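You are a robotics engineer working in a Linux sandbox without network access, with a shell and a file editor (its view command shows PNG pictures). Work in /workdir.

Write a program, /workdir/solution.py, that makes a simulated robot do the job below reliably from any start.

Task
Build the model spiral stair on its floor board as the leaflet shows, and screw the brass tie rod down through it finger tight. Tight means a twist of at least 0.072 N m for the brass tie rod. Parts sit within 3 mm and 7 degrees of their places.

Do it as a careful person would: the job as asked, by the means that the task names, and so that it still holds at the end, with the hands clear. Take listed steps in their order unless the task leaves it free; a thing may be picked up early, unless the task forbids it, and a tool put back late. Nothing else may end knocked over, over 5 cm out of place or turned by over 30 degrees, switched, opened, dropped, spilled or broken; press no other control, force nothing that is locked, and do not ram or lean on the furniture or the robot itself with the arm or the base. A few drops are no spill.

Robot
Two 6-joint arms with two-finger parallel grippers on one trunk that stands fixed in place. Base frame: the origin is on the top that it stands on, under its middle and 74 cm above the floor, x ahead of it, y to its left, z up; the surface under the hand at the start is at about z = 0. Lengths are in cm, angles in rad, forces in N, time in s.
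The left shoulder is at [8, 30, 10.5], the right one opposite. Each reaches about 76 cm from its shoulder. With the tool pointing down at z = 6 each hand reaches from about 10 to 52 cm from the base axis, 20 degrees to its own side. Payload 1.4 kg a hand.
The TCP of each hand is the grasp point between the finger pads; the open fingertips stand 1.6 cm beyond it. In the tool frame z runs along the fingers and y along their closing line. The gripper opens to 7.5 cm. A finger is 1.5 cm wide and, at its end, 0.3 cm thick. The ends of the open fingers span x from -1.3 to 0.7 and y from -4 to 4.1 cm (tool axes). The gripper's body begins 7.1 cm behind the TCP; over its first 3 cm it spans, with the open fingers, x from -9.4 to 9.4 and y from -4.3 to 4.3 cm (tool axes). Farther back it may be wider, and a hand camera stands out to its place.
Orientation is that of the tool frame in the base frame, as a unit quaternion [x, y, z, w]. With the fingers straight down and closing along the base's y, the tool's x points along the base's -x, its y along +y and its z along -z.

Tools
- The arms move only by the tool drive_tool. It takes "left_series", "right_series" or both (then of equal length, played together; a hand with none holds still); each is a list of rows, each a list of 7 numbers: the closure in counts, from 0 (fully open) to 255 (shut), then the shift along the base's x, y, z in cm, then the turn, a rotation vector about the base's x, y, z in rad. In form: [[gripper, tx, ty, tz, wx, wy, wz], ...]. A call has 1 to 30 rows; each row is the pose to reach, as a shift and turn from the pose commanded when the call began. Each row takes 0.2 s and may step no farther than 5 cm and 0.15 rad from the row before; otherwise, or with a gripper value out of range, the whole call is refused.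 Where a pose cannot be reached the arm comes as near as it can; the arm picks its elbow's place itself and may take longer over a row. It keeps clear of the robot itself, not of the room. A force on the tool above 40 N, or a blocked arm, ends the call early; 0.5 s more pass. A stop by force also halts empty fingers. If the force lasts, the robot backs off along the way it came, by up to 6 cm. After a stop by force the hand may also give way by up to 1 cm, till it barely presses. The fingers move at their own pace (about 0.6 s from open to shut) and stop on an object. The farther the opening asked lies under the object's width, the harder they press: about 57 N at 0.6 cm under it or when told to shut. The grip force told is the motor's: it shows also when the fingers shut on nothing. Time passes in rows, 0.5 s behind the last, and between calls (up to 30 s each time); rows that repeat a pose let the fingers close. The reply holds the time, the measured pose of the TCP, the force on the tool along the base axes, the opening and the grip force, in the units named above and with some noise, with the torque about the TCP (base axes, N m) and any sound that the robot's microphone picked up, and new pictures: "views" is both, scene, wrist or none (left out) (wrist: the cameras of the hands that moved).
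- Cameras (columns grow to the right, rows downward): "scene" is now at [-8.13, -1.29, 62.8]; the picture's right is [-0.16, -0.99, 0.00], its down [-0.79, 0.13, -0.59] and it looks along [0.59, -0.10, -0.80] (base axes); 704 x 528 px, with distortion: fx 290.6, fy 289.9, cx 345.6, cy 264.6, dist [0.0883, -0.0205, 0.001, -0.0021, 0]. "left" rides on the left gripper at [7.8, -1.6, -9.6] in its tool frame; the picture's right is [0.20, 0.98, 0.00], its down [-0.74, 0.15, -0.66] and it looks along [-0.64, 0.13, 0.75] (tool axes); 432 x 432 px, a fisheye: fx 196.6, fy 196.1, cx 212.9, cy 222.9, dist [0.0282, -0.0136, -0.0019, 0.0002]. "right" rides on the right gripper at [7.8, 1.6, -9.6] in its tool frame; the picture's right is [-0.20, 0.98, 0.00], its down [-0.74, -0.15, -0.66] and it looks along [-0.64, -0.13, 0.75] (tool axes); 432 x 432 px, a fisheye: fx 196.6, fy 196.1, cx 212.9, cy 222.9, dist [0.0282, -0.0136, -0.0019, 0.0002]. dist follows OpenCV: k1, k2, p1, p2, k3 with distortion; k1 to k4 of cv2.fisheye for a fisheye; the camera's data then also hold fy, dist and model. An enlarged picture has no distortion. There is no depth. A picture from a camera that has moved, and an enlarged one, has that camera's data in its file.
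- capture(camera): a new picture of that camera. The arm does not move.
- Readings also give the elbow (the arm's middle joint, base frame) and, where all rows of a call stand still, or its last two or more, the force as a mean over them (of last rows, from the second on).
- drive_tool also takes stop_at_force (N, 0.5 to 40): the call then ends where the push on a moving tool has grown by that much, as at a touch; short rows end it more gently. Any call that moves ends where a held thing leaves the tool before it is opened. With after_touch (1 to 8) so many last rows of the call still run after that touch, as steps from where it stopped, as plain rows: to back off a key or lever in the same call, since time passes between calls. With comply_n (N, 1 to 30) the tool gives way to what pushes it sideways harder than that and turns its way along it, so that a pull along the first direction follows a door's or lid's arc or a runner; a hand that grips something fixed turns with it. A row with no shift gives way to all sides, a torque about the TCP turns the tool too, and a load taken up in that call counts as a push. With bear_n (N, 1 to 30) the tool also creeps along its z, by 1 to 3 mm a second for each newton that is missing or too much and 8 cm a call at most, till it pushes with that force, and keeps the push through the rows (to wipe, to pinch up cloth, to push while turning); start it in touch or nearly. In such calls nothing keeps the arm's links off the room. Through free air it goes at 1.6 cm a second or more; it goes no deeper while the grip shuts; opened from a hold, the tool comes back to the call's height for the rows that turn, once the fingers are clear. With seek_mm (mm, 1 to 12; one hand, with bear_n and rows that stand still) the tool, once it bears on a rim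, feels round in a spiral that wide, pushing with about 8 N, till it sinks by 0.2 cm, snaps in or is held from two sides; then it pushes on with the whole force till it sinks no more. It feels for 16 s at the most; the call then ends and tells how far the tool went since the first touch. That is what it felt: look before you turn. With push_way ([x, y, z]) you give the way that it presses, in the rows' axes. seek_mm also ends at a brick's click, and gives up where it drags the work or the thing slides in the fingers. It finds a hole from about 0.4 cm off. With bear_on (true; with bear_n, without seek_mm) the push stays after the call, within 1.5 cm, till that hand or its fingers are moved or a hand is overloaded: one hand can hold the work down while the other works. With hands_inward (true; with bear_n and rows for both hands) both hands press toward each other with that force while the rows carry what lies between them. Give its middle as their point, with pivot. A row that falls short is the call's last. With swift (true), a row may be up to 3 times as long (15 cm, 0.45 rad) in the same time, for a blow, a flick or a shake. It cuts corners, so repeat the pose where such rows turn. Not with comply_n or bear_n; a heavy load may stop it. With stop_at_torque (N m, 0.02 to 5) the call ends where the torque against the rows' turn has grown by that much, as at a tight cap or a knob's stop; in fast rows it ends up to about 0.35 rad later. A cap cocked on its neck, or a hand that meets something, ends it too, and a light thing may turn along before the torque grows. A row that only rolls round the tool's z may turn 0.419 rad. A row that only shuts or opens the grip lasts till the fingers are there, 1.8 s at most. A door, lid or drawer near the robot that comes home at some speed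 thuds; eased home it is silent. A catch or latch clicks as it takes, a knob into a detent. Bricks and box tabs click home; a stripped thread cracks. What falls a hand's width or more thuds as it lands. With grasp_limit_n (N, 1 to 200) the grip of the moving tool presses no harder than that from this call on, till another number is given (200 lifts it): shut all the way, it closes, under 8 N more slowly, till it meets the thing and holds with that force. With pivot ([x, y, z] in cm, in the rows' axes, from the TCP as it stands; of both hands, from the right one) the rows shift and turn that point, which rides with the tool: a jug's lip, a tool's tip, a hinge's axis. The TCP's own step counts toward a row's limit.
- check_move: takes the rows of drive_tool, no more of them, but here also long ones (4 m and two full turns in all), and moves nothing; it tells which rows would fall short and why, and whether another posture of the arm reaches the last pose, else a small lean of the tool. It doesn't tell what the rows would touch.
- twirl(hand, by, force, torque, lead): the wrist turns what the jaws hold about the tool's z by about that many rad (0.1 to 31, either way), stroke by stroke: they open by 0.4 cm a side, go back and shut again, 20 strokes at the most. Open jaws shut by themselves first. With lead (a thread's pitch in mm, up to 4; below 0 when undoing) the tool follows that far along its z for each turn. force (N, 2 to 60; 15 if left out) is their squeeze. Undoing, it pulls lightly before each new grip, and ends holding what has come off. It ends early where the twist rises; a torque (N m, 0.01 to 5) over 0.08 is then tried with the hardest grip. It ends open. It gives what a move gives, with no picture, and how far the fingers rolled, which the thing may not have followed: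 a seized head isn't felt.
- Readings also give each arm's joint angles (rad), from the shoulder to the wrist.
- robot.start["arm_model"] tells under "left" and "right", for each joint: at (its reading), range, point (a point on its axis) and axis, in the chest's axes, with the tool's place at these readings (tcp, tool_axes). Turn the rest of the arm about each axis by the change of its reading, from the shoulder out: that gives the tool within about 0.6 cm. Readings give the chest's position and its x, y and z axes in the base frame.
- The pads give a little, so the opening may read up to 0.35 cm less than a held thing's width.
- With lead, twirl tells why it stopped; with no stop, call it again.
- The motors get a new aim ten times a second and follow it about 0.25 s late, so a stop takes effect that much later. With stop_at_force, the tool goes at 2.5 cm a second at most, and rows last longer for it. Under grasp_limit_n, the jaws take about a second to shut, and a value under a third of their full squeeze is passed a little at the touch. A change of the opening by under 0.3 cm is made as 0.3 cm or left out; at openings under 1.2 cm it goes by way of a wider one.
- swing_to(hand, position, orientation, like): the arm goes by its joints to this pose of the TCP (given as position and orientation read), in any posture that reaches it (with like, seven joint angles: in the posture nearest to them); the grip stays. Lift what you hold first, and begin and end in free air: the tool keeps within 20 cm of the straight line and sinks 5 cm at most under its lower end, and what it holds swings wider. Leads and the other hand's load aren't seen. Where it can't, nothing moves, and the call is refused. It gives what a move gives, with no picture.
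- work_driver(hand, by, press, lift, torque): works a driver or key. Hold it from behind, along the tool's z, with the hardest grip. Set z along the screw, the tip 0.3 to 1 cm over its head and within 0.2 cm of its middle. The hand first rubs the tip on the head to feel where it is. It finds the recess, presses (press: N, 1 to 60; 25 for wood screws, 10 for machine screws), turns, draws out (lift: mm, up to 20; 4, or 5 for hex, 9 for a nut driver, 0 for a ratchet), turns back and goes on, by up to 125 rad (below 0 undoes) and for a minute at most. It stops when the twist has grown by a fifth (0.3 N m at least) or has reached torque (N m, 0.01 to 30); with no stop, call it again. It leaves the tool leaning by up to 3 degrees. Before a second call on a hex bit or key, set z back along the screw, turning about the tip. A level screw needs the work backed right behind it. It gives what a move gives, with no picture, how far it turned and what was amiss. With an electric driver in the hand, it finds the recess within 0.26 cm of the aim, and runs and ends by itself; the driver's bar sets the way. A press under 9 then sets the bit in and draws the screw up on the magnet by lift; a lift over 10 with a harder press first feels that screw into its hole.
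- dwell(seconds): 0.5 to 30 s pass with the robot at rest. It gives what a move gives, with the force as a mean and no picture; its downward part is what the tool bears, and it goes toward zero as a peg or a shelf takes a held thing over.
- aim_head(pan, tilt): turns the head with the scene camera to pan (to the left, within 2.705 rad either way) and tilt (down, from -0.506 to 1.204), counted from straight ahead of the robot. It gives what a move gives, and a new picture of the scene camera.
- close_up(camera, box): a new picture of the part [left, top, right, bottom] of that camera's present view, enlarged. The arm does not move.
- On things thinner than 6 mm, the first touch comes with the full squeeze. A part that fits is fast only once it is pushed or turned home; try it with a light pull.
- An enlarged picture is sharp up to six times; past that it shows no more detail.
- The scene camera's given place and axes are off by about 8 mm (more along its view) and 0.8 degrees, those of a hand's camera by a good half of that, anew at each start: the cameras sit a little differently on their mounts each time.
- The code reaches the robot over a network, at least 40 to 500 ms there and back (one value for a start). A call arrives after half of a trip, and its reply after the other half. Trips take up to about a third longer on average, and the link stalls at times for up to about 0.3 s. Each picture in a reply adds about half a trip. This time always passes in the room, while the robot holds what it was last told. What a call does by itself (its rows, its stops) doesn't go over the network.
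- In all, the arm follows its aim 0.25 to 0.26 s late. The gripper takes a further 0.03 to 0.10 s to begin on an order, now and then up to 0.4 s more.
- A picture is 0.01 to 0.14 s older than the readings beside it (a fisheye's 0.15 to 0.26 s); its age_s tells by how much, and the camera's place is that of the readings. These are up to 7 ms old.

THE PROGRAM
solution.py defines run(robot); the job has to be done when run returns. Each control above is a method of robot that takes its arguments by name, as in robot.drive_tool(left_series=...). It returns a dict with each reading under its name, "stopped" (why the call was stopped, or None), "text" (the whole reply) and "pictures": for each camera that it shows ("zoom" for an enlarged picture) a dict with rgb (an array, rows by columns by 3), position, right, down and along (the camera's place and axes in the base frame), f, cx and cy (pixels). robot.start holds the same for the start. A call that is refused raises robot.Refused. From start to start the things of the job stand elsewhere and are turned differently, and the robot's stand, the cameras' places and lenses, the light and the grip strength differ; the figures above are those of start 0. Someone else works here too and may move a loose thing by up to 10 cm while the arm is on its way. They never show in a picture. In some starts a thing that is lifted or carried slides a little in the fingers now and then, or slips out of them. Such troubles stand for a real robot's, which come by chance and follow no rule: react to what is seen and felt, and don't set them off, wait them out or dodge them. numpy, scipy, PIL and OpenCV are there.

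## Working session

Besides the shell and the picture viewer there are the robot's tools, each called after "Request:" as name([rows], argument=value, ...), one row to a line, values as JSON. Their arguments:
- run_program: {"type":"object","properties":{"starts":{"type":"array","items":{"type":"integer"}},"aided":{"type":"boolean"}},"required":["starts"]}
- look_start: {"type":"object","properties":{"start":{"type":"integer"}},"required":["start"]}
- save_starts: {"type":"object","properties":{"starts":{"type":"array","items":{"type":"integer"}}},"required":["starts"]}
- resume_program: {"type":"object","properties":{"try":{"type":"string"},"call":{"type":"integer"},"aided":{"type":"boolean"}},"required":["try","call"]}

Start 0 reads:
t: 0.0
left_position: [39.86, 29.27, 11.28]
left_orientation: [-0.003, 1.0, -0.007, -0.003]
left_contact_force: [0.7, 0.5, 0.1]
left_wrist_torque: [0.01, 0.0, 0.0]
left_finger_gap: 7.5
left_gripper_force: 0.0
left_joint angles: [0.012, 0.438, 0.0, 1.339, 1.37, 1.557, 0.017]
left_elbow: [19.22, 29.78, 34.39]
right_position: [39.8, -29.33, 12.11]
right_orientation: [0.003, 1.0, 0.005, -0.01]
right_contact_force: [0.6, 0.2, -0.5]
right_wrist_torque: [0.02, 0.02, 0.0]
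right_finger_gap: 7.5
right_gripper_force: 0.1
right_joint angles: [0.012, 0.452, 0.0, 1.288, 1.422, 1.559, 0.016]
right_elbow: [19.52, -29.79, 34.2]
chest position: [-0.01, -0.01, 10.49]
chest axes: [[1.0, 0.0, 0.0], [0.0, 1.0, 0.0], [0.0, 0.0, 1.0]]
head pan, tilt: [-0.162, 0.935]
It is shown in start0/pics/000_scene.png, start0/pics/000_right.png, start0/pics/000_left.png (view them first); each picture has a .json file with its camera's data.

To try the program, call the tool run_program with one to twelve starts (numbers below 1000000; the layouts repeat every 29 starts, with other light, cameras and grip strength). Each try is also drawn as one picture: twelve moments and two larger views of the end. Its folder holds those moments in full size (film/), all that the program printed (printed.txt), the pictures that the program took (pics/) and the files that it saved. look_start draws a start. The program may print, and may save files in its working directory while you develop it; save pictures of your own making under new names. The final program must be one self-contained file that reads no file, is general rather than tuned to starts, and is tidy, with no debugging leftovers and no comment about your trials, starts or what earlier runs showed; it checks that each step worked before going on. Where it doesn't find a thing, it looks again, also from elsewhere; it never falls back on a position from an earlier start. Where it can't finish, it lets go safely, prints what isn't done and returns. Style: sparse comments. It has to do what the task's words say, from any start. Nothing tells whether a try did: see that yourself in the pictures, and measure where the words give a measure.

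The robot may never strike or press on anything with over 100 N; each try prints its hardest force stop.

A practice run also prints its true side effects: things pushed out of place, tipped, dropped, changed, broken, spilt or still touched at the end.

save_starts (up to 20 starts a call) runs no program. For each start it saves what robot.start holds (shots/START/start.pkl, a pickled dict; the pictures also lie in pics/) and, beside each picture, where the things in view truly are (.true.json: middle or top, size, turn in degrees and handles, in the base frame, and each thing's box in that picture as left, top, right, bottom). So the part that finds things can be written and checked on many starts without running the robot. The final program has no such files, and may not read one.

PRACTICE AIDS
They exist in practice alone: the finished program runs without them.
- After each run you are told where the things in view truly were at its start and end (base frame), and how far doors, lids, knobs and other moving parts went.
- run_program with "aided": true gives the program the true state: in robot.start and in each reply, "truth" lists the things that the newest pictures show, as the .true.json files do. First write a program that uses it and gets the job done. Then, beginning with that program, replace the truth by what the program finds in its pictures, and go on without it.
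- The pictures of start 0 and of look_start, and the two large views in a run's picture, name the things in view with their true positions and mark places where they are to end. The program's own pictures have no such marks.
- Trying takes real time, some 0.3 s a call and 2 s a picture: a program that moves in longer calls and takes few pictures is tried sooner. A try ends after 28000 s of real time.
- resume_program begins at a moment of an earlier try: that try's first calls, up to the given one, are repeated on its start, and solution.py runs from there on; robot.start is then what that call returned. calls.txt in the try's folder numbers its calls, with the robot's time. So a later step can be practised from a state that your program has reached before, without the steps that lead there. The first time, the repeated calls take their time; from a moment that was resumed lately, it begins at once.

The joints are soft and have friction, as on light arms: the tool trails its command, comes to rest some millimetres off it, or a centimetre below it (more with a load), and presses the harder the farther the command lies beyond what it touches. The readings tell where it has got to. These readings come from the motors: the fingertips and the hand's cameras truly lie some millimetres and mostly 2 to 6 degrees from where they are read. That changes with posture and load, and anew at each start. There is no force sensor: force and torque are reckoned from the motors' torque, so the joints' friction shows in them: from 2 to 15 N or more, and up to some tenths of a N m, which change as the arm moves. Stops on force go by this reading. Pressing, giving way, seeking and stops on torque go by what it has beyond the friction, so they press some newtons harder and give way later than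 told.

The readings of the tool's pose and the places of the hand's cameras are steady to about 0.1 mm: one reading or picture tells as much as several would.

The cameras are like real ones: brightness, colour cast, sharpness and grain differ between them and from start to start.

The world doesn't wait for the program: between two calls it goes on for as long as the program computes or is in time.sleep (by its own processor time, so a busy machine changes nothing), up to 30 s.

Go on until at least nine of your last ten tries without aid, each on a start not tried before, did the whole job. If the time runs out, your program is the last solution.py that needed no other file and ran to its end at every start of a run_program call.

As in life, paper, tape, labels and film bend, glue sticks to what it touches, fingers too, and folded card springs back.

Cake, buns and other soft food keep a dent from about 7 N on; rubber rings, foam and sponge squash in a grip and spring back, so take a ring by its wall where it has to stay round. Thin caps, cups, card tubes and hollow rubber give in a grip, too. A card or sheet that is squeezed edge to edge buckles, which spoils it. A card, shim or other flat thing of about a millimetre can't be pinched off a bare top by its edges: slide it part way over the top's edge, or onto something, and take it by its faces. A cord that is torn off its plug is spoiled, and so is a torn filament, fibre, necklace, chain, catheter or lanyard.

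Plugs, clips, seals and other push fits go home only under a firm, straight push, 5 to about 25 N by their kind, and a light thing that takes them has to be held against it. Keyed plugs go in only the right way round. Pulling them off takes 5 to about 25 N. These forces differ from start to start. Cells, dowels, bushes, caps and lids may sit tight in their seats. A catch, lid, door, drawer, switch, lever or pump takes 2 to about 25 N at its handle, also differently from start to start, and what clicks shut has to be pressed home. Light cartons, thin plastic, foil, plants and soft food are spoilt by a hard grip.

```bash
cd /workdir; ls -laR . | head -50; cat start0/pics/*.json; nproc; free -g; python3 -c "import cv2, scipy, numpy; print(cv2.__version__, scipy.__version__, numpy.__version__)"
```

```text
.:
total 16
drwxr-xr-x  4 agent agent 4096 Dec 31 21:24 .
drwxr-xr-x 22 root  root  4096 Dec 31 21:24 ..
drwxr-xr-x  2 agent agent 4096 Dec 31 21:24 pics
drwxr-xr-x  3 agent agent 4096 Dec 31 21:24 start0

./pics:
total 8
drwxr-xr-x 2 agent agent 4096 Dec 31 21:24 .
drwxr-xr-x 4 agent agent 4096 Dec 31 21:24 ..

./start0:
total 12
drwxr-xr-x 3 agent agent 4096 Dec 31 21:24 .
drwxr-xr-x 4 agent agent 4096 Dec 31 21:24 ..
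drwxr-xr-x 2 agent agent 4096 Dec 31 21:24 pics

./start0/pics:
total 1076
drwxr-xr-x 2 agent agent   4096 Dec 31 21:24 .
drwxr-xr-x 3 agent agent   4096 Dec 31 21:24 ..
-rw-r--r-- 1 agent agent    270 Jan  1  1970 000_left.json
-rw-r--r-- 1 agent agent 269025 Jan  1  1970 000_left.png
-rw-r--r-- 1 agent agent    271 Jan  1  1970 000_right.json
-rw-r--r-- 1 agent agent 250620 Jan  1  1970 000_right.png
-rw-r--r-- 1 agent agent    273 Jan  1  1970 000_scene.json
-rw-r--r-- 1 agent agent 552976 Jan  1  1970 000_scene.png
{"position": [32.29, 27.74, 21.05], "right": [-0.2084, 0.978, -0.0132], "down": [0.7424, 0.167, 0.6488], "along": [0.6366, 0.1254, -0.7609], "f": 196.6, "cx": 212.9, "cy": 222.9, "fy": 196.1, "dist": [0.0282, -0.0136, -0.0019, 0.0002], "model": "fisheye", "age_s": 0.21}{"position": [32.23, -27.74, 21.97], "right": [0.2079, 0.9781, 0.0061], "down": [0.7524, -0.1639, 0.638], "along": [0.6251, -0.1281, -0.77], "f": 196.6, "cx": 212.9, "cy": 222.9, "fy": 196.1, "dist": [0.0282, -0.0136, -0.0019, 0.0002], "model": "fisheye", "age_s": 0.229}{"position": [-8.13, -1.29, 62.8], "right": [-0.1623, -0.9867, 0.0], "down": [-0.7942, 0.1307, -0.5934], "along": [0.5855, -0.0963, -0.8049], "f": 290.6, "cx": 345.6, "cy": 264.6, "fy": 289.9, "dist": [0.0883, -0.0205, 0.001, -0.0021, 0], "model": "radial", "age_s": 0.045}2
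               total        used        free      shared  buff/cache   available
Mem:               3           0           3           0           0           3
Swap:              0           0           0
4.12.0 1.16.1 2.3.5
```

View /workdir/start0/pics/000_scene.png

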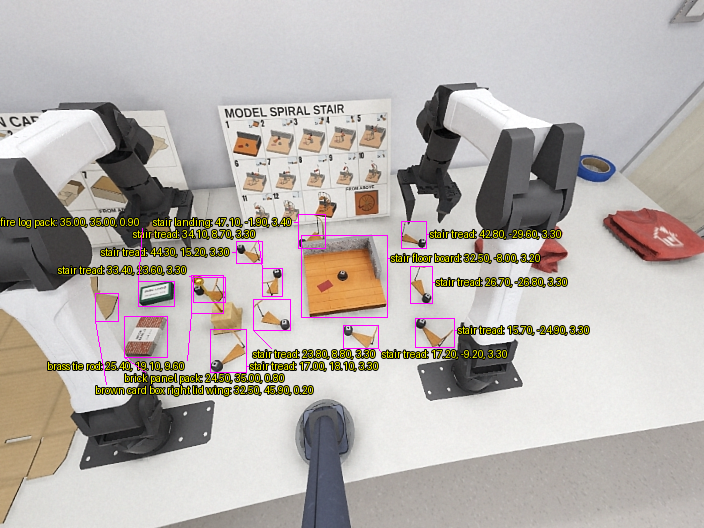

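View /workdir/start0/pics/000_right.png

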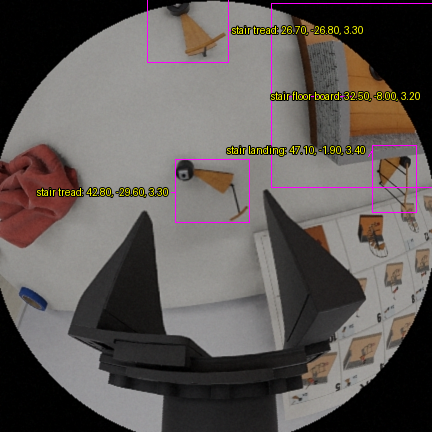

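View /workdir/start0/pics/000_left.png

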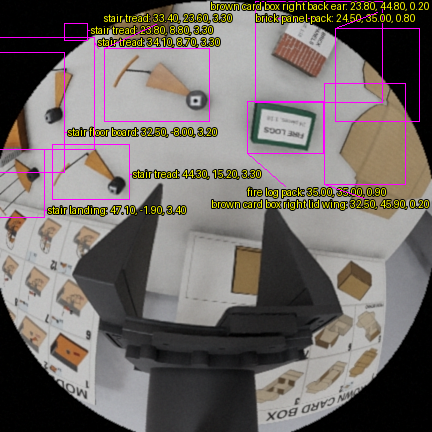

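```bash
cd /workdir; cat > solution.py <<'EOF'
import numpy as np, pickle
from PIL import Image
def run(robot):
    print({k:(v if k not in ('pictures',) else list(v)) for k,v in robot.start.items()})
    def cu(name, box, cam='scene'):
        r = robot.close_up(camera=cam, box=box)
        p = r['pictures']['zoom']
        print(name, p['rgb'].shape, {k:v for k,v in p.items() if k!='rgb'})
        print(r['text'])
    cu('leaf', [215,90,400,230])
    cu('leafa', [215,100,310,170])
    cu('leafb', [300,100,395,170])
    cu('leafc', [225,155,320,225])
    cu('leafd', [300,155,395,225])
    cu('board', [285,210,400,325])
    cu('t1', [190,270,300,380])
    cu('t2', [385,260,480,355])
EOF
```

```text
(no output)
```

Request:
run_program(starts=[0], aided=true)

```text
start 0: the program ran to its end; ended at 5 s after 8 calls; force stops 0; side effects: none; picture: runs/001_start0/film.png
truly, at the start (base frame, cm): stair floor board middle [32.5, -8.0, 3.2], turned -90.0 degrees; stair tread middle [44.3, 15.2, 3.3], turned -130.0 degrees; stair tread middle [15.7, -24.9, 3.3], turned -155.0 degrees; stair tread middle [34.1, 8.7, 3.3], turned 165.0 degrees; stair tread middle [23.8, 8.8, 3.3], turned 57.0 degrees; stair tread middle [17.0, 18.1, 3.3], turned -55.0 degrees; stair tread middle [42.8, -29.6, 3.3], turned 51.0 degrees; stair tread middle [17.2, -9.2, 3.3], turned -127.0 degrees; stair tread middle [26.7, -26.8, 3.3], turned 8.0 degrees; stair tread middle [33.4, 23.6, 3.3], turned -114.0 degrees; stair landing middle [47.1, -1.9, 3.4], turned -101.0 degrees; brass tie rod middle [25.4, 19.1, 9.6], turned 90.0 degrees; fire log pack middle [35.0, 35.0, 0.9], turned -82.0 degrees; brick panel pack middle [24.5, 35.0, 0.8], turned -10.0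 degrees; brown card box right lid wing middle [32.5, 45.9, 0.2], turned to 0.0 degrees (shut 90.0, open 0.0); brown card box right back ear middle [23.8, 44.8, 0.2], turned to 0.0 degrees (shut 90.0, open 0.0)
truly, at the end (base frame, cm): stair floor board middle [32.5, -8.0, 3.2], turned -90.0 degrees; stair tread middle [44.3, 15.2, 3.3], turned -130.0 degrees; stair tread middle [15.7, -24.9, 3.3], turned -155.0 degrees; stair tread middle [34.1, 8.7, 3.3], turned 165.0 degrees; stair tread middle [23.8, 8.8, 3.3], turned 57.0 degrees; stair tread middle [17.0, 18.1, 3.3], turned -55.0 degrees; stair tread middle [42.8, -29.6, 3.3], turned 51.0 degrees; stair tread middle [17.2, -9.2, 3.3], turned -127.0 degrees; stair tread middle [26.7, -26.8, 3.3], turned 8.0 degrees; stair tread middle [33.4, 23.6, 3.3], turned -114.0 degrees; stair landing middle [47.1, -1.9, 3.4], turned -101.0 degrees; brass tie rod middle [25.4, 19.1, 9.6], turned 90.0 degrees; fire log pack middle [35.0, 35.0, 0.9], turned -82.0 degrees; brick panel pack middle [24.5, 35.0, 0.8], turned -10.0 degrees; brown card box right lid wing middle [32.5, 45.9, 0.2], turned to 0.0 degrees (shut 90.0, open 0.0); brown card box right back ear middle [23.8, 44.8, 0.2], turned to 0.0 degrees (shut 90.0, open 0.0)
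truly, parts that move: brown card box right lid wing turns from 90 (shut) to 0 (open) degrees: 0 at the start, 0 to 0 on the way, 0 at the end; brown card box right back ear turns from 90 (shut) to 0 (open) degrees: 0 at the start, 0 to 0 on the way, 0 at the end
 [39.79, -29.34, 1.62], 'tool_axes': [[-0.9998, 0.0045, 0.021], [0.0048, 0.9999, 0.0113], [-0.0209, 0.0114, -0.9997]]}}}
leaf (525, 704, 3) {'position': array([-8.13, -1.29, 62.8 ]), 'right': array([-0.1623, -0.9867,  0.    ]), 'down': array([-0.7942,  0.1307, -0.5934]), 'along': array([ 0.5855, -0.0963, -0.8049]), 'f': 1119.7, 'cx': 494.0, 'cy': 656.1, 'age_s': 0.016}
3.85 times; it has an f, cx and cy of its own
leafa (525, 704, 3) {'position': array([-8.13, -1.29, 62.8 ]), 'right': array([-0.1623, -0.9867,  0.    ]), 'down': array([-0.7942,  0.1307, -0.5934]), 'along': array([ 0.5855, -0.0963, -0.8049]), 'f': 2206.9, 'cx': 965.8, 'cy': 1224.8, 'age_s': 0.029}
7.59 times; it has an f, cx and cy of its own
leafb (525, 704, 3) {'position': array([-8.13, -1.29, 62.8 ]), 'right': array([-0.1623, -0.9867,  0.    ]), 'down': array([-0.7942,  0.1307, -0.5934]), 'along': array([ 0.5855, -0.0963, -0.8049]), 'f': 2176.2, 'cx': 337.2, 'cy': 1217.4, 'age_s': 0.044}
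7.49 times; it has an f, cx and cy of its own
leafc (525, 704, 3) {'position': array([-8.13, -1.29, 62.8 ]), 'right': array([-0.1623, -0.9867,  0.    ]), 'down': array([-0.7942,  0.1307, -0.5934]), 'along': array([ 0.5855, -0.0963, -0.8049]), 'f': 2192.3, 'cx': 893.8, 'cy': 819.3, 'age_s': 0.036}
7.54 times; it has an f, cx and cy of its own
leafd (525, 704, 3) {'position': array([-8.13, -1.29, 62.8 ]), 'right': array([-0.1623, -0.9867,  0.    ]), 'down': array([-0.7942,  0.1307, -0.5934]), 'along': array([ 0.5855, -0.0963, -0.8049]), 'f': 2162.0, 'cx': 337.3, 'cy': 813.9, 'age_s': 0.035}
7.44 times; it has an f, cx and cy of its own
board (525, 704, 3) {'position': array([-8.13, -1.29, 62.8 ]), 'right': array([-0.1623, -0.9867,  0.    ]), 'down': array([-0.7942,  0.1307, -0.5934]), 'along': array([ 0.5855, -0.0963, -0.8049]), 'f': 1327.6, 'cx': 365.6, 'cy': 249.3, 'age_s': 0.047}
4.57 times; it has an f, cx and cy of its own
t1 (525, 704, 3) {'position': array([-8.13, -1.29, 62.8 ]), 'right': array([-0.1623, -0.9867,  0.    ]), 'down': array([-0.7942,  0.1307, -0.5934]), 'along': array([ 0.5855, -0.0963, -0.8049]), 'f': 1405.8, 'cx': 826.9, 'cy': -25.5, 'age_s': 0.046}
4.84 times; it has an f, cx and cy of its own
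t2 (525, 704, 3) {'position': array([-8.13, -1.29, 62.8 ]), 'right': array([-0.1623, -0.9867,  0.    ]), 'down': array([-0.7942,  0.1307, -0.5934]), 'along': array([ 0.5855, -0.0963, -0.8049]), 'f': 1617.0, 'cx': -125.4, 'cy': 25.6, 'age_s': 0.038}
5.56 times; it has an f, cx and cy of its own
```

```bash
cd /workdir; ls -R runs/001_start0 | head -50; cat runs/001_start0/printed.txt | head -c 9000; cat runs/001_start0/calls.txt
```

```text
runs/001_start0:
calls.txt
film
film.png
pics
printed.txt
solution.py

runs/001_start0/film:
00_0s.png
01_0s.png
02_0s.png
03_0s.png
04_0s.png
05_0s.png
06_5s.png
07_5s.png
08_5s.png
09_5s.png
10_5s.png
11_5s.png

runs/001_start0/pics:
000_left.json
000_left.png
000_right.json
000_right.png
000_scene.json
000_scene.png
001_zoom.json
001_zoom.png
002_zoom.json
002_zoom.png
003_zoom.json
003_zoom.png
004_zoom.json
004_zoom.png
005_zoom.json
005_zoom.png
006_zoom.json
006_zoom.png
007_zoom.json
007_zoom.png
008_zoom.json
008_zoom.png
{'stopped': None, 'text': 't: 0.0\nleft_position: [39.86, 29.27, 11.28]\nleft_orientation: [-0.003, 1.0, -0.007, -0.003]\nleft_contact_force: [0.7, 0.5, 0.1]\nleft_wrist_torque: [0.01, 0.0, 0.0]\nleft_finger_gap: 7.5\nleft_gripper_force: 0.0\nleft_joint angles: [0.012, 0.438, 0.0, 1.339, 1.37, 1.557, 0.017]\nleft_elbow: [19.22, 29.78, 34.39]\nright_position: [39.8, -29.33, 12.11]\nright_orientation: [0.003, 1.0, 0.005, -0.01]\nright_contact_force: [0.6, 0.2, -0.5]\nright_wrist_torque: [0.02, 0.02, 0.0]\nright_finger_gap: 7.5\nright_gripper_force: 0.1\nright_joint angles: [0.012, 0.452, 0.0, 1.288, 1.422, 1.559, 0.016]\nright_elbow: [19.52, -29.79, 34.2]\nchest position: [-0.01, -0.01, 10.49]\nchest axes: [[1.0, 0.0, 0.0], [0.0, 1.0, 0.0], [0.0, 0.0, 1.0]]\nhead pan, tilt: [-0.162, 0.935]', 't': 0.0, 'left_position':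 [39.86, 29.27, 11.28], 'left_orientation': [-0.003, 1.0, -0.007, -0.003], 'left_contact_force': [0.7, 0.5, 0.1], 'left_wrist_torque': [0.01, 0.0, 0.0], 'left_finger_gap': 7.5, 'left_gripper_force': 0.0, 'left_joint angles': [0.012, 0.438, 0.0, 1.339, 1.37, 1.557, 0.017], 'left_elbow': [19.22, 29.78, 34.39], 'right_position': [39.8, -29.33, 12.11], 'right_orientation': [0.003, 1.0, 0.005, -0.01], 'right_contact_force': [0.6, 0.2, -0.5], 'right_wrist_torque': [0.02, 0.02, 0.0], 'right_finger_gap': 7.5, 'right_gripper_force': 0.1, 'right_joint angles': [0.012, 0.452, 0.0, 1.288, 1.422, 1.559, 0.016], 'right_elbow': [19.52, -29.79, 34.2], 'chest position': [-0.01, -0.01, 10.49], 'chest axes': [[1.0, 0.0, 0.0], [0.0, 1.0, 0.0], [0.0, 0.0, 1.0]], 'head pan, tilt': [-0.162, 0.935], 'truth': [{'name': 'stair floor board', 'centre': [32.5, -8.0, 3.2], 'size': [18.0, 18.0, 6.3], 'yaw': -90.0, 'tilt': 0, 'foot_top_z': [0.0, 6.3]}, {'name': 'stair tread', 'centre': [44.3, 15.2, 3.3], 'size': [7.2, 3.2, 6.7], 'yaw': -130.0, 'tilt': 0, 'foot_top_z': [0.0, 6.7]}, {'name': 'stair tread', 'centre': [15.7, -24.9, 3.3], 'size': [7.2, 3.2, 6.7], 'yaw': -155.0, 'tilt': 0, 'foot_top_z': [0.0, 6.7]}, {'name': 'stair tread', 'centre': [34.1, 8.7, 3.3], 'size': [7.2, 3.2, 6.7], 'yaw': 165.0, 'tilt': 0, 'foot_top_z': [0.0, 6.7]}, {'name': 'stair tread', 'centre': [23.8, 8.8, 3.3], 'size': [7.2, 3.2, 6.7], 'yaw': 57.0, 'tilt': 0, 'foot_top_z': [0.0, 6.7]}, {'name': 'stair tread', 'centre': [17.0, 18.1, 3.3], 'size': [7.2, 3.2, 6.7], 'yaw': -55.0, 'tilt': 0, 'foot_top_z': [0.0, 6.7]}, {'name': 'stair tread', 'centre': [42.8, -29.6, 3.3], 'size': [7.2, 3.2, 6.7], 'yaw': 51.0, 'tilt': 0, 'foot_top_z': [0.0, 6.7]}, {'name': 'stair tread', 'centre': [17.2, -9.2, 3.3], 'size': [7.2, 3.2, 6.7], 'yaw': -127.0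, 'tilt': 0, 'foot_top_z': [0.0, 6.7]}, {'name': 'stair tread', 'centre': [26.7, -26.8, 3.3], 'size': [7.2, 3.2, 6.7], 'yaw': 8.0, 'tilt': 0, 'foot_top_z': [0.0, 6.7]}, {'name': 'stair tread', 'centre': [33.4, 23.6, 3.3], 'size': [7.2, 3.2, 6.7], 'yaw': -114.0, 'tilt': 0, 'foot_top_z': [0.0, 6.7]}, {'name': 'stair landing', 'centre': [47.1, -1.9, 3.4], 'size': [7.2, 6.9, 6.8], 'yaw': -101.0, 'tilt': 0, 'foot_top_z': [0.0, 6.8]}, {'name': 'brass tie rod', 'centre': [25.4, 19.1, 9.6], 'size': [1.6, 1.6, 18.0], 'yaw': 90.0, 'tilt': 1, 'foot_top_z': [0.6, 18.6]}, {'name': 'fire log pack', 'centre': [35.0, 35.0, 0.9], 'size': [6.2, 4.2, 1.7], 'yaw': -82.0, 'tilt': 0, 'foot_top_z': [0.0, 1.7]}, {'name': 'brick panel pack', 'centre': [24.5, 35.0, 0.8], 'size': [8.1, 4.8, 1.6], 'yaw': -10.0, 'tilt': 0, 'foot_top_z': [0.0, 1.6]}, {'name': 'brown card box right lid wing', 'centre': [32.5, 45.9, 0.2], 'handles': [[33.8, 44.3, 0.2]], 'moves': 'turns', 'axis': [-1.0, 0.0, 0.0], 'pivot': [32.3, 47.8, 0.2], 'now': 0.0, 'shut_open': [90.0, 0.0]}, {'name': 'brown card box right back ear', 'centre': [23.8, 44.8, 0.2], 'handles': [[26.0, 45.2, 0.2]], 'moves': 'turns', 'axis': [0.0, -1.0, 0.0], 'pivot': [20.9, 44.7, 0.2], 'now': 0.0, 'shut_open': [90.0, 0.0]}], 'pictures': ['scene', 'right', 'left'], 'arm_model': {'left': {'at': [0.01134, 0.4372, 0.0, 1.33937, 1.37008, 1.55614, 0.01728], 'range': [[-2.58309, 3.01942], [-1.53589, 2.05949], [0.0, 0.0], [0.03491, 3.05433], [-1.53589, 1.53589], [0.03491, 3.10669], [-2.05949, 2.05949]], 'point': [[6.0, 30.0, -4.09], [8.0, 29.97, 0.0], [8.0, 29.97, 0.0], [19.18, 29.85, 23.92], [44.39, 29.56, 24.79], [48.3, 29.52, 17.36], [44.33, 29.51, 13.86]], 'axis': [[0.0, 0.0, -1.0], [0.0114, 0.9999, 0.0], [0.0, 0.0, 0.0], [0.0114, 0.9999, 0.0], [0.0114, 0.9999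, 0.0], [0.9999, -0.0114, -0.0052], [0.0053, 0.0147, 0.9999]], 'slides': [False, False, False, False, False, False, False], 'tcp': [39.86, 29.29, 0.78], 'tool_axes': [[-1.0, -0.0058, 0.0054], [-0.0058, 0.9999, -0.0146], [-0.0053, -0.0147, -0.9999]]}, 'right': {'at': [0.01187, 0.45221, 0.0, 1.28735, 1.42279, 1.5591, 0.01641], 'range': [[-2.58309, 3.01942], [-1.53589, 2.05949], [0.0, 0.0], [0.03491, 3.05433], [-1.53589, 1.53589], [0.03491, 3.10669], [-2.05949, 2.05949]], 'point': [[6.0, -30.0, -4.09], [8.0, -29.97, 0.0], [8.0, -29.97, 0.0], [19.54, -29.84, 23.75], [44.69, -29.54, 25.55], [48.49, -29.5, 18.07], [44.47, -29.5, 14.62]], 'axis': [[0.0, 0.0, 1.0], [-0.0118, 0.9999, 0.0], [0.0, 0.0, 0.0], [-0.0118, 0.9999, 0.0], [-0.0118, 0.9999, 0.0], [-0.9997, -0.0118, 0.0208], [-0.0209, 0.0114, -0.9997]], 'slides': [False, False, False, False, False, False, False], 'tcp': [39.79, -29.34, 1.62], 'tool_axes': [[-0.9998, 0.0045, 0.021], [0.0048, 0.9999, 0.0113], [-0.0209, 0.0114, -0.9997]]}}}
leaf (525, 704, 3) {'position': array([-8.13, -1.29, 62.8 ]), 'right': array([-0.1623, -0.9867,  0.    ]), 'down': array([-0.7942,  0.1307, -0.5934]), 'along': array([ 0.5855, -0.0963, -0.8049]), 'f': 1119.7, 'cx': 494.0, 'cy': 656.1, 'age_s': 0.016}
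3.85 times; it has an f, cx and cy of its own
leafa (525, 704, 3) {'position': array([-8.13, -1.29, 62.8 ]), 'right': array([-0.1623, -0.9867,  0.    ]), 'down': array([-0.7942,  0.1307, -0.5934]), 'along': array([ 0.5855, -0.0963, -0.8049]), 'f': 2206.9, 'cx': 965.8, 'cy': 1224.8, 'age_s': 0.029}
7.59 times; it has an f, cx and cy of its own
leafb (525, 704, 3) {'position': array([-8.13, -1.29, 62.8 ]), 'right': array([-0.1623, -0.9867,  0.    ]), 'down': array([-0.7942,  0.1307, -0.5934]), 'along': array([ 0.5855, -0.0963, -0.8049]), 'f': 2176.2, 'cx': 337.2, 'cy': 1217.4, 'age_s': 0.044}
7.49 times; it has an f, cx and cy of its own
leafc (525, 704, 3) {'position': array([-8.13, -1.29, 62.8 ]), 'right': array([-0.1623, -0.9867,  0.    ]), 'down': array([-0.7942,  0.1307, -0.5934]), 'along': array([ 0.5855, -0.0963, -0.8049]), 'f': 2192.3, 'cx': 893.8, 'cy': 819.3, 'age_s': 0.036}
7.54 times; it has an f, cx and cy of its own
leafd (525, 704, 3) {'position': array([-8.13, -1.29, 62.8 ]), 'right': array([-0.1623, -0.9867,  0.    ]), 'down': array([-0.7942,  0.1307, -0.5934]), 'along': array([ 0.5855, -0.0963, -0.8049]), 'f': 2162.0, 'cx': 337.3, 'cy': 813.9, 'age_s': 0.035}
7.44 times; it has an f, cx and cy of its own
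board (525, 704, 3) {'position': array([-8.13, -1.29, 62.8 ]), 'right': array([-0.1623, -0.9867,  0.    ]), 'down': array([-0.7942,  0.1307, -0.5934]), 'along': array([ 0.5855, -0.0963, -0.8049]), 'f': 1327.6, 'cx': 365.6, 'cy': 249.3, 'age_s': 0.047}
4.57 times; it has an f, cx and cy of its own
t1 (525, 704, 3) {'position': array([-8.13, -1.29, 62.8 ]), 'right': array([-0.1623, -0.9867,  0.    ]), 'down': array([-0.7942,  0.1307, -0.5934]), 'along': array([ 0.5855, -0.0963, -0.8049]), 'f': 1405.8, 'cx': 826.9, 'cy': -25.5, 'age_s': 0.046}
4.84 times; it has an f, cx and cy of its own
t2 (525, 704, 3) {'position': array([-8.13, -1.29, 62.8 ]), 'right': array([-0.1623, -0.9867,  0.    ]), 'down': array([-0.7942,  0.1307, -0.5934]), 'along': array([ 0.5855, -0.0963, -0.8049]), 'f': 1617.0, 'cx': -125.4, 'cy': 25.6, 'age_s': 0.038}
5.56 times; it has an f, cx and cy of its own
1 0.3 s close_up
2 0.9 s close_up
3 1.5 s close_up
4 2.0 s close_up
5 2.7 s close_up
6 3.3 s close_up
7 3.9 s close_up
8 4.5 s close_up
```

View /workdir/runs/001_start0/film.png

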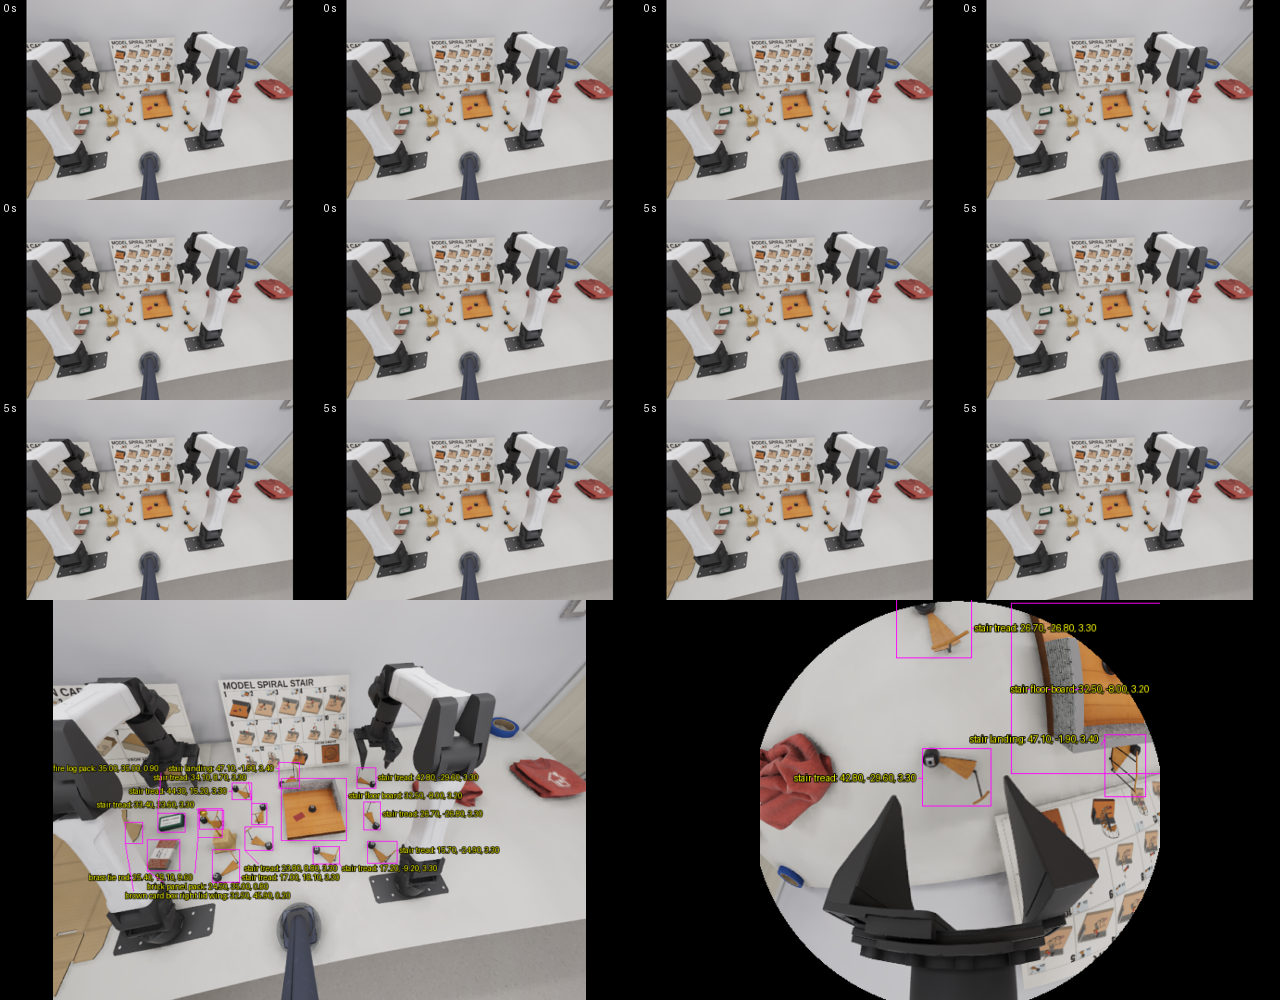

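View /workdir/runs/001_start0/pics/001_zoom.png

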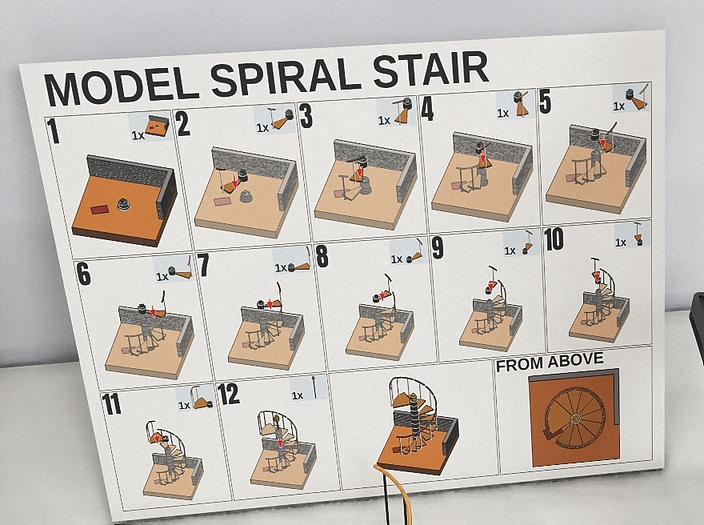

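View /workdir/runs/001_start0/pics/002_zoom.png

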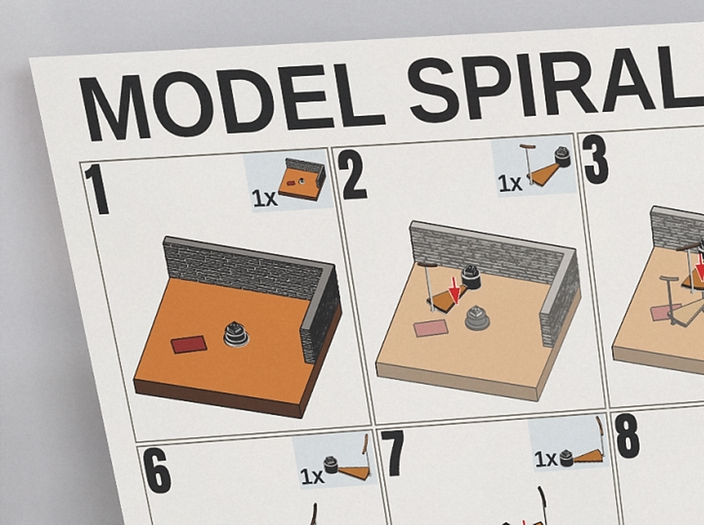

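View /workdir/runs/001_start0/pics/005_zoom.png

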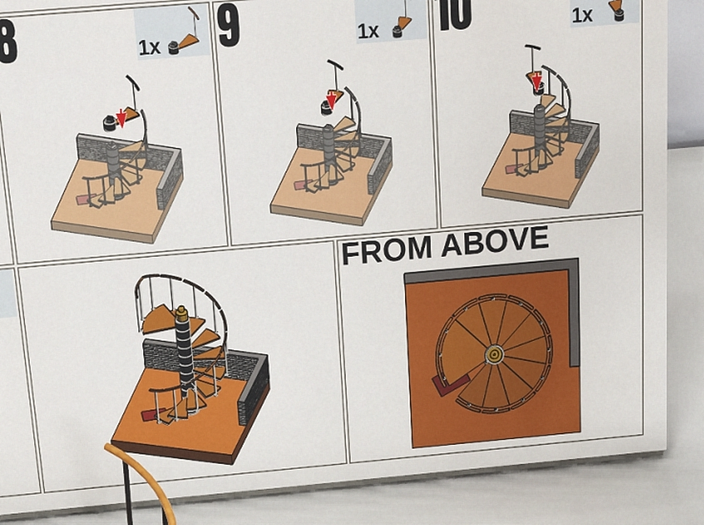

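View /workdir/runs/001_start0/pics/006_zoom.png

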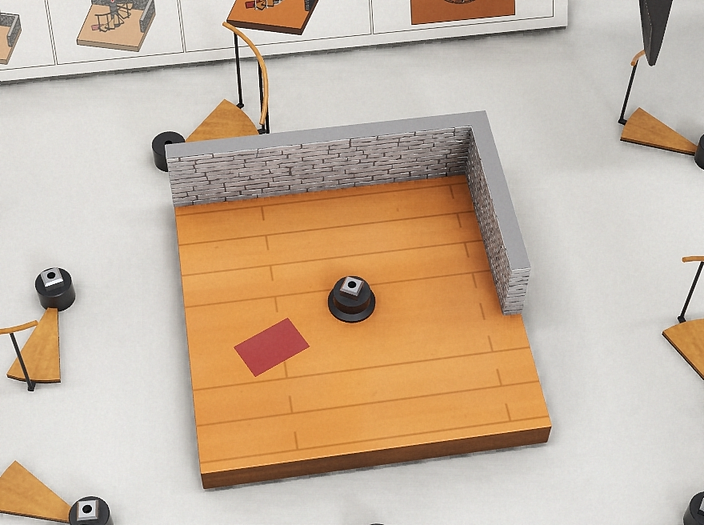

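View /workdir/runs/001_start0/pics/007_zoom.png

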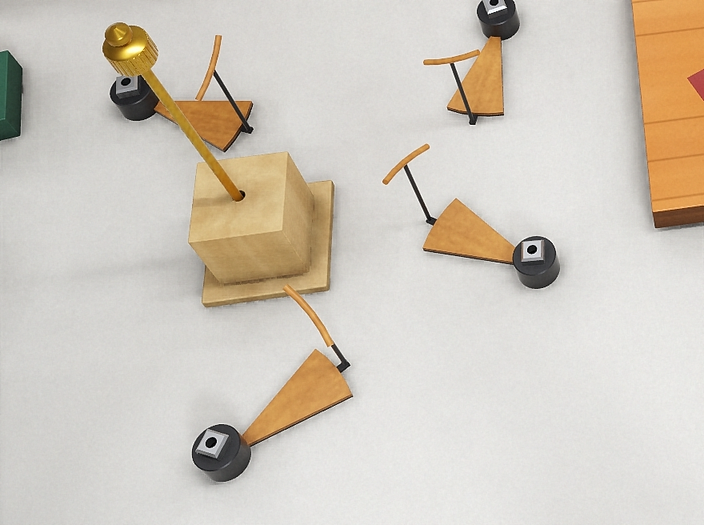

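View /workdir/runs/001_start0/pics/008_zoom.png

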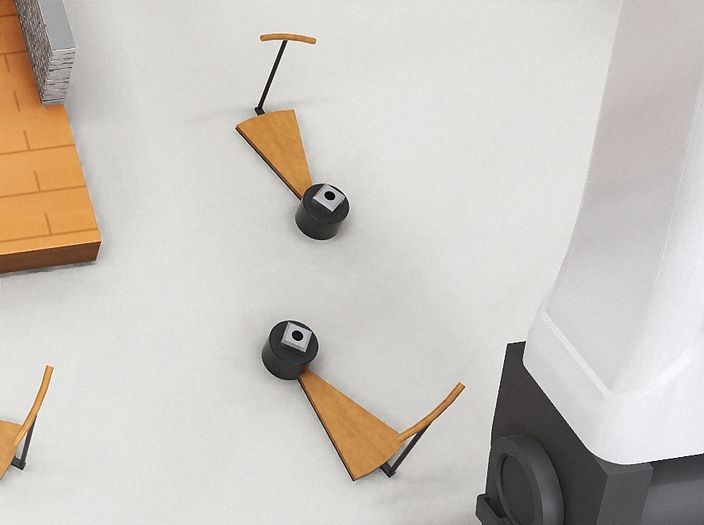

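Request:
save_starts(starts=[0,1,2,3,4,5,6,7,8,9,10,11])

```text
shots/0: start.pkl, pics/000_scene.true.json, pics/000_right.true.json, pics/000_left.true.json
shots/1: start.pkl, pics/000_scene.true.json, pics/000_right.true.json, pics/000_left.true.json
shots/2: start.pkl, pics/000_scene.true.json, pics/000_right.true.json, pics/000_left.true.json
shots/3: start.pkl, pics/000_scene.true.json, pics/000_right.true.json, pics/000_left.true.json
shots/4: start.pkl, pics/000_scene.true.json, pics/000_right.true.json, pics/000_left.true.json
shots/5: start.pkl, pics/000_scene.true.json, pics/000_right.true.json, pics/000_left.true.json
shots/6: start.pkl, pics/000_scene.true.json, pics/000_right.true.json, pics/000_left.true.json
shots/7: start.pkl, pics/000_scene.true.json, pics/000_right.true.json, pics/000_left.true.json
shots/8: start.pkl, pics/000_scene.true.json, pics/000_right.true.json, pics/000_left.true.json
shots/9: start.pkl, pics/000_scene.true.json, pics/000_right.true.json, pics/000_left.true.json
shots/10: start.pkl, pics/000_scene.true.json, pics/000_right.true.json, pics/000_left.true.json
shots/11: start.pkl, pics/000_scene.true.json, pics/000_right.true.json, pics/000_left.true.json
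```

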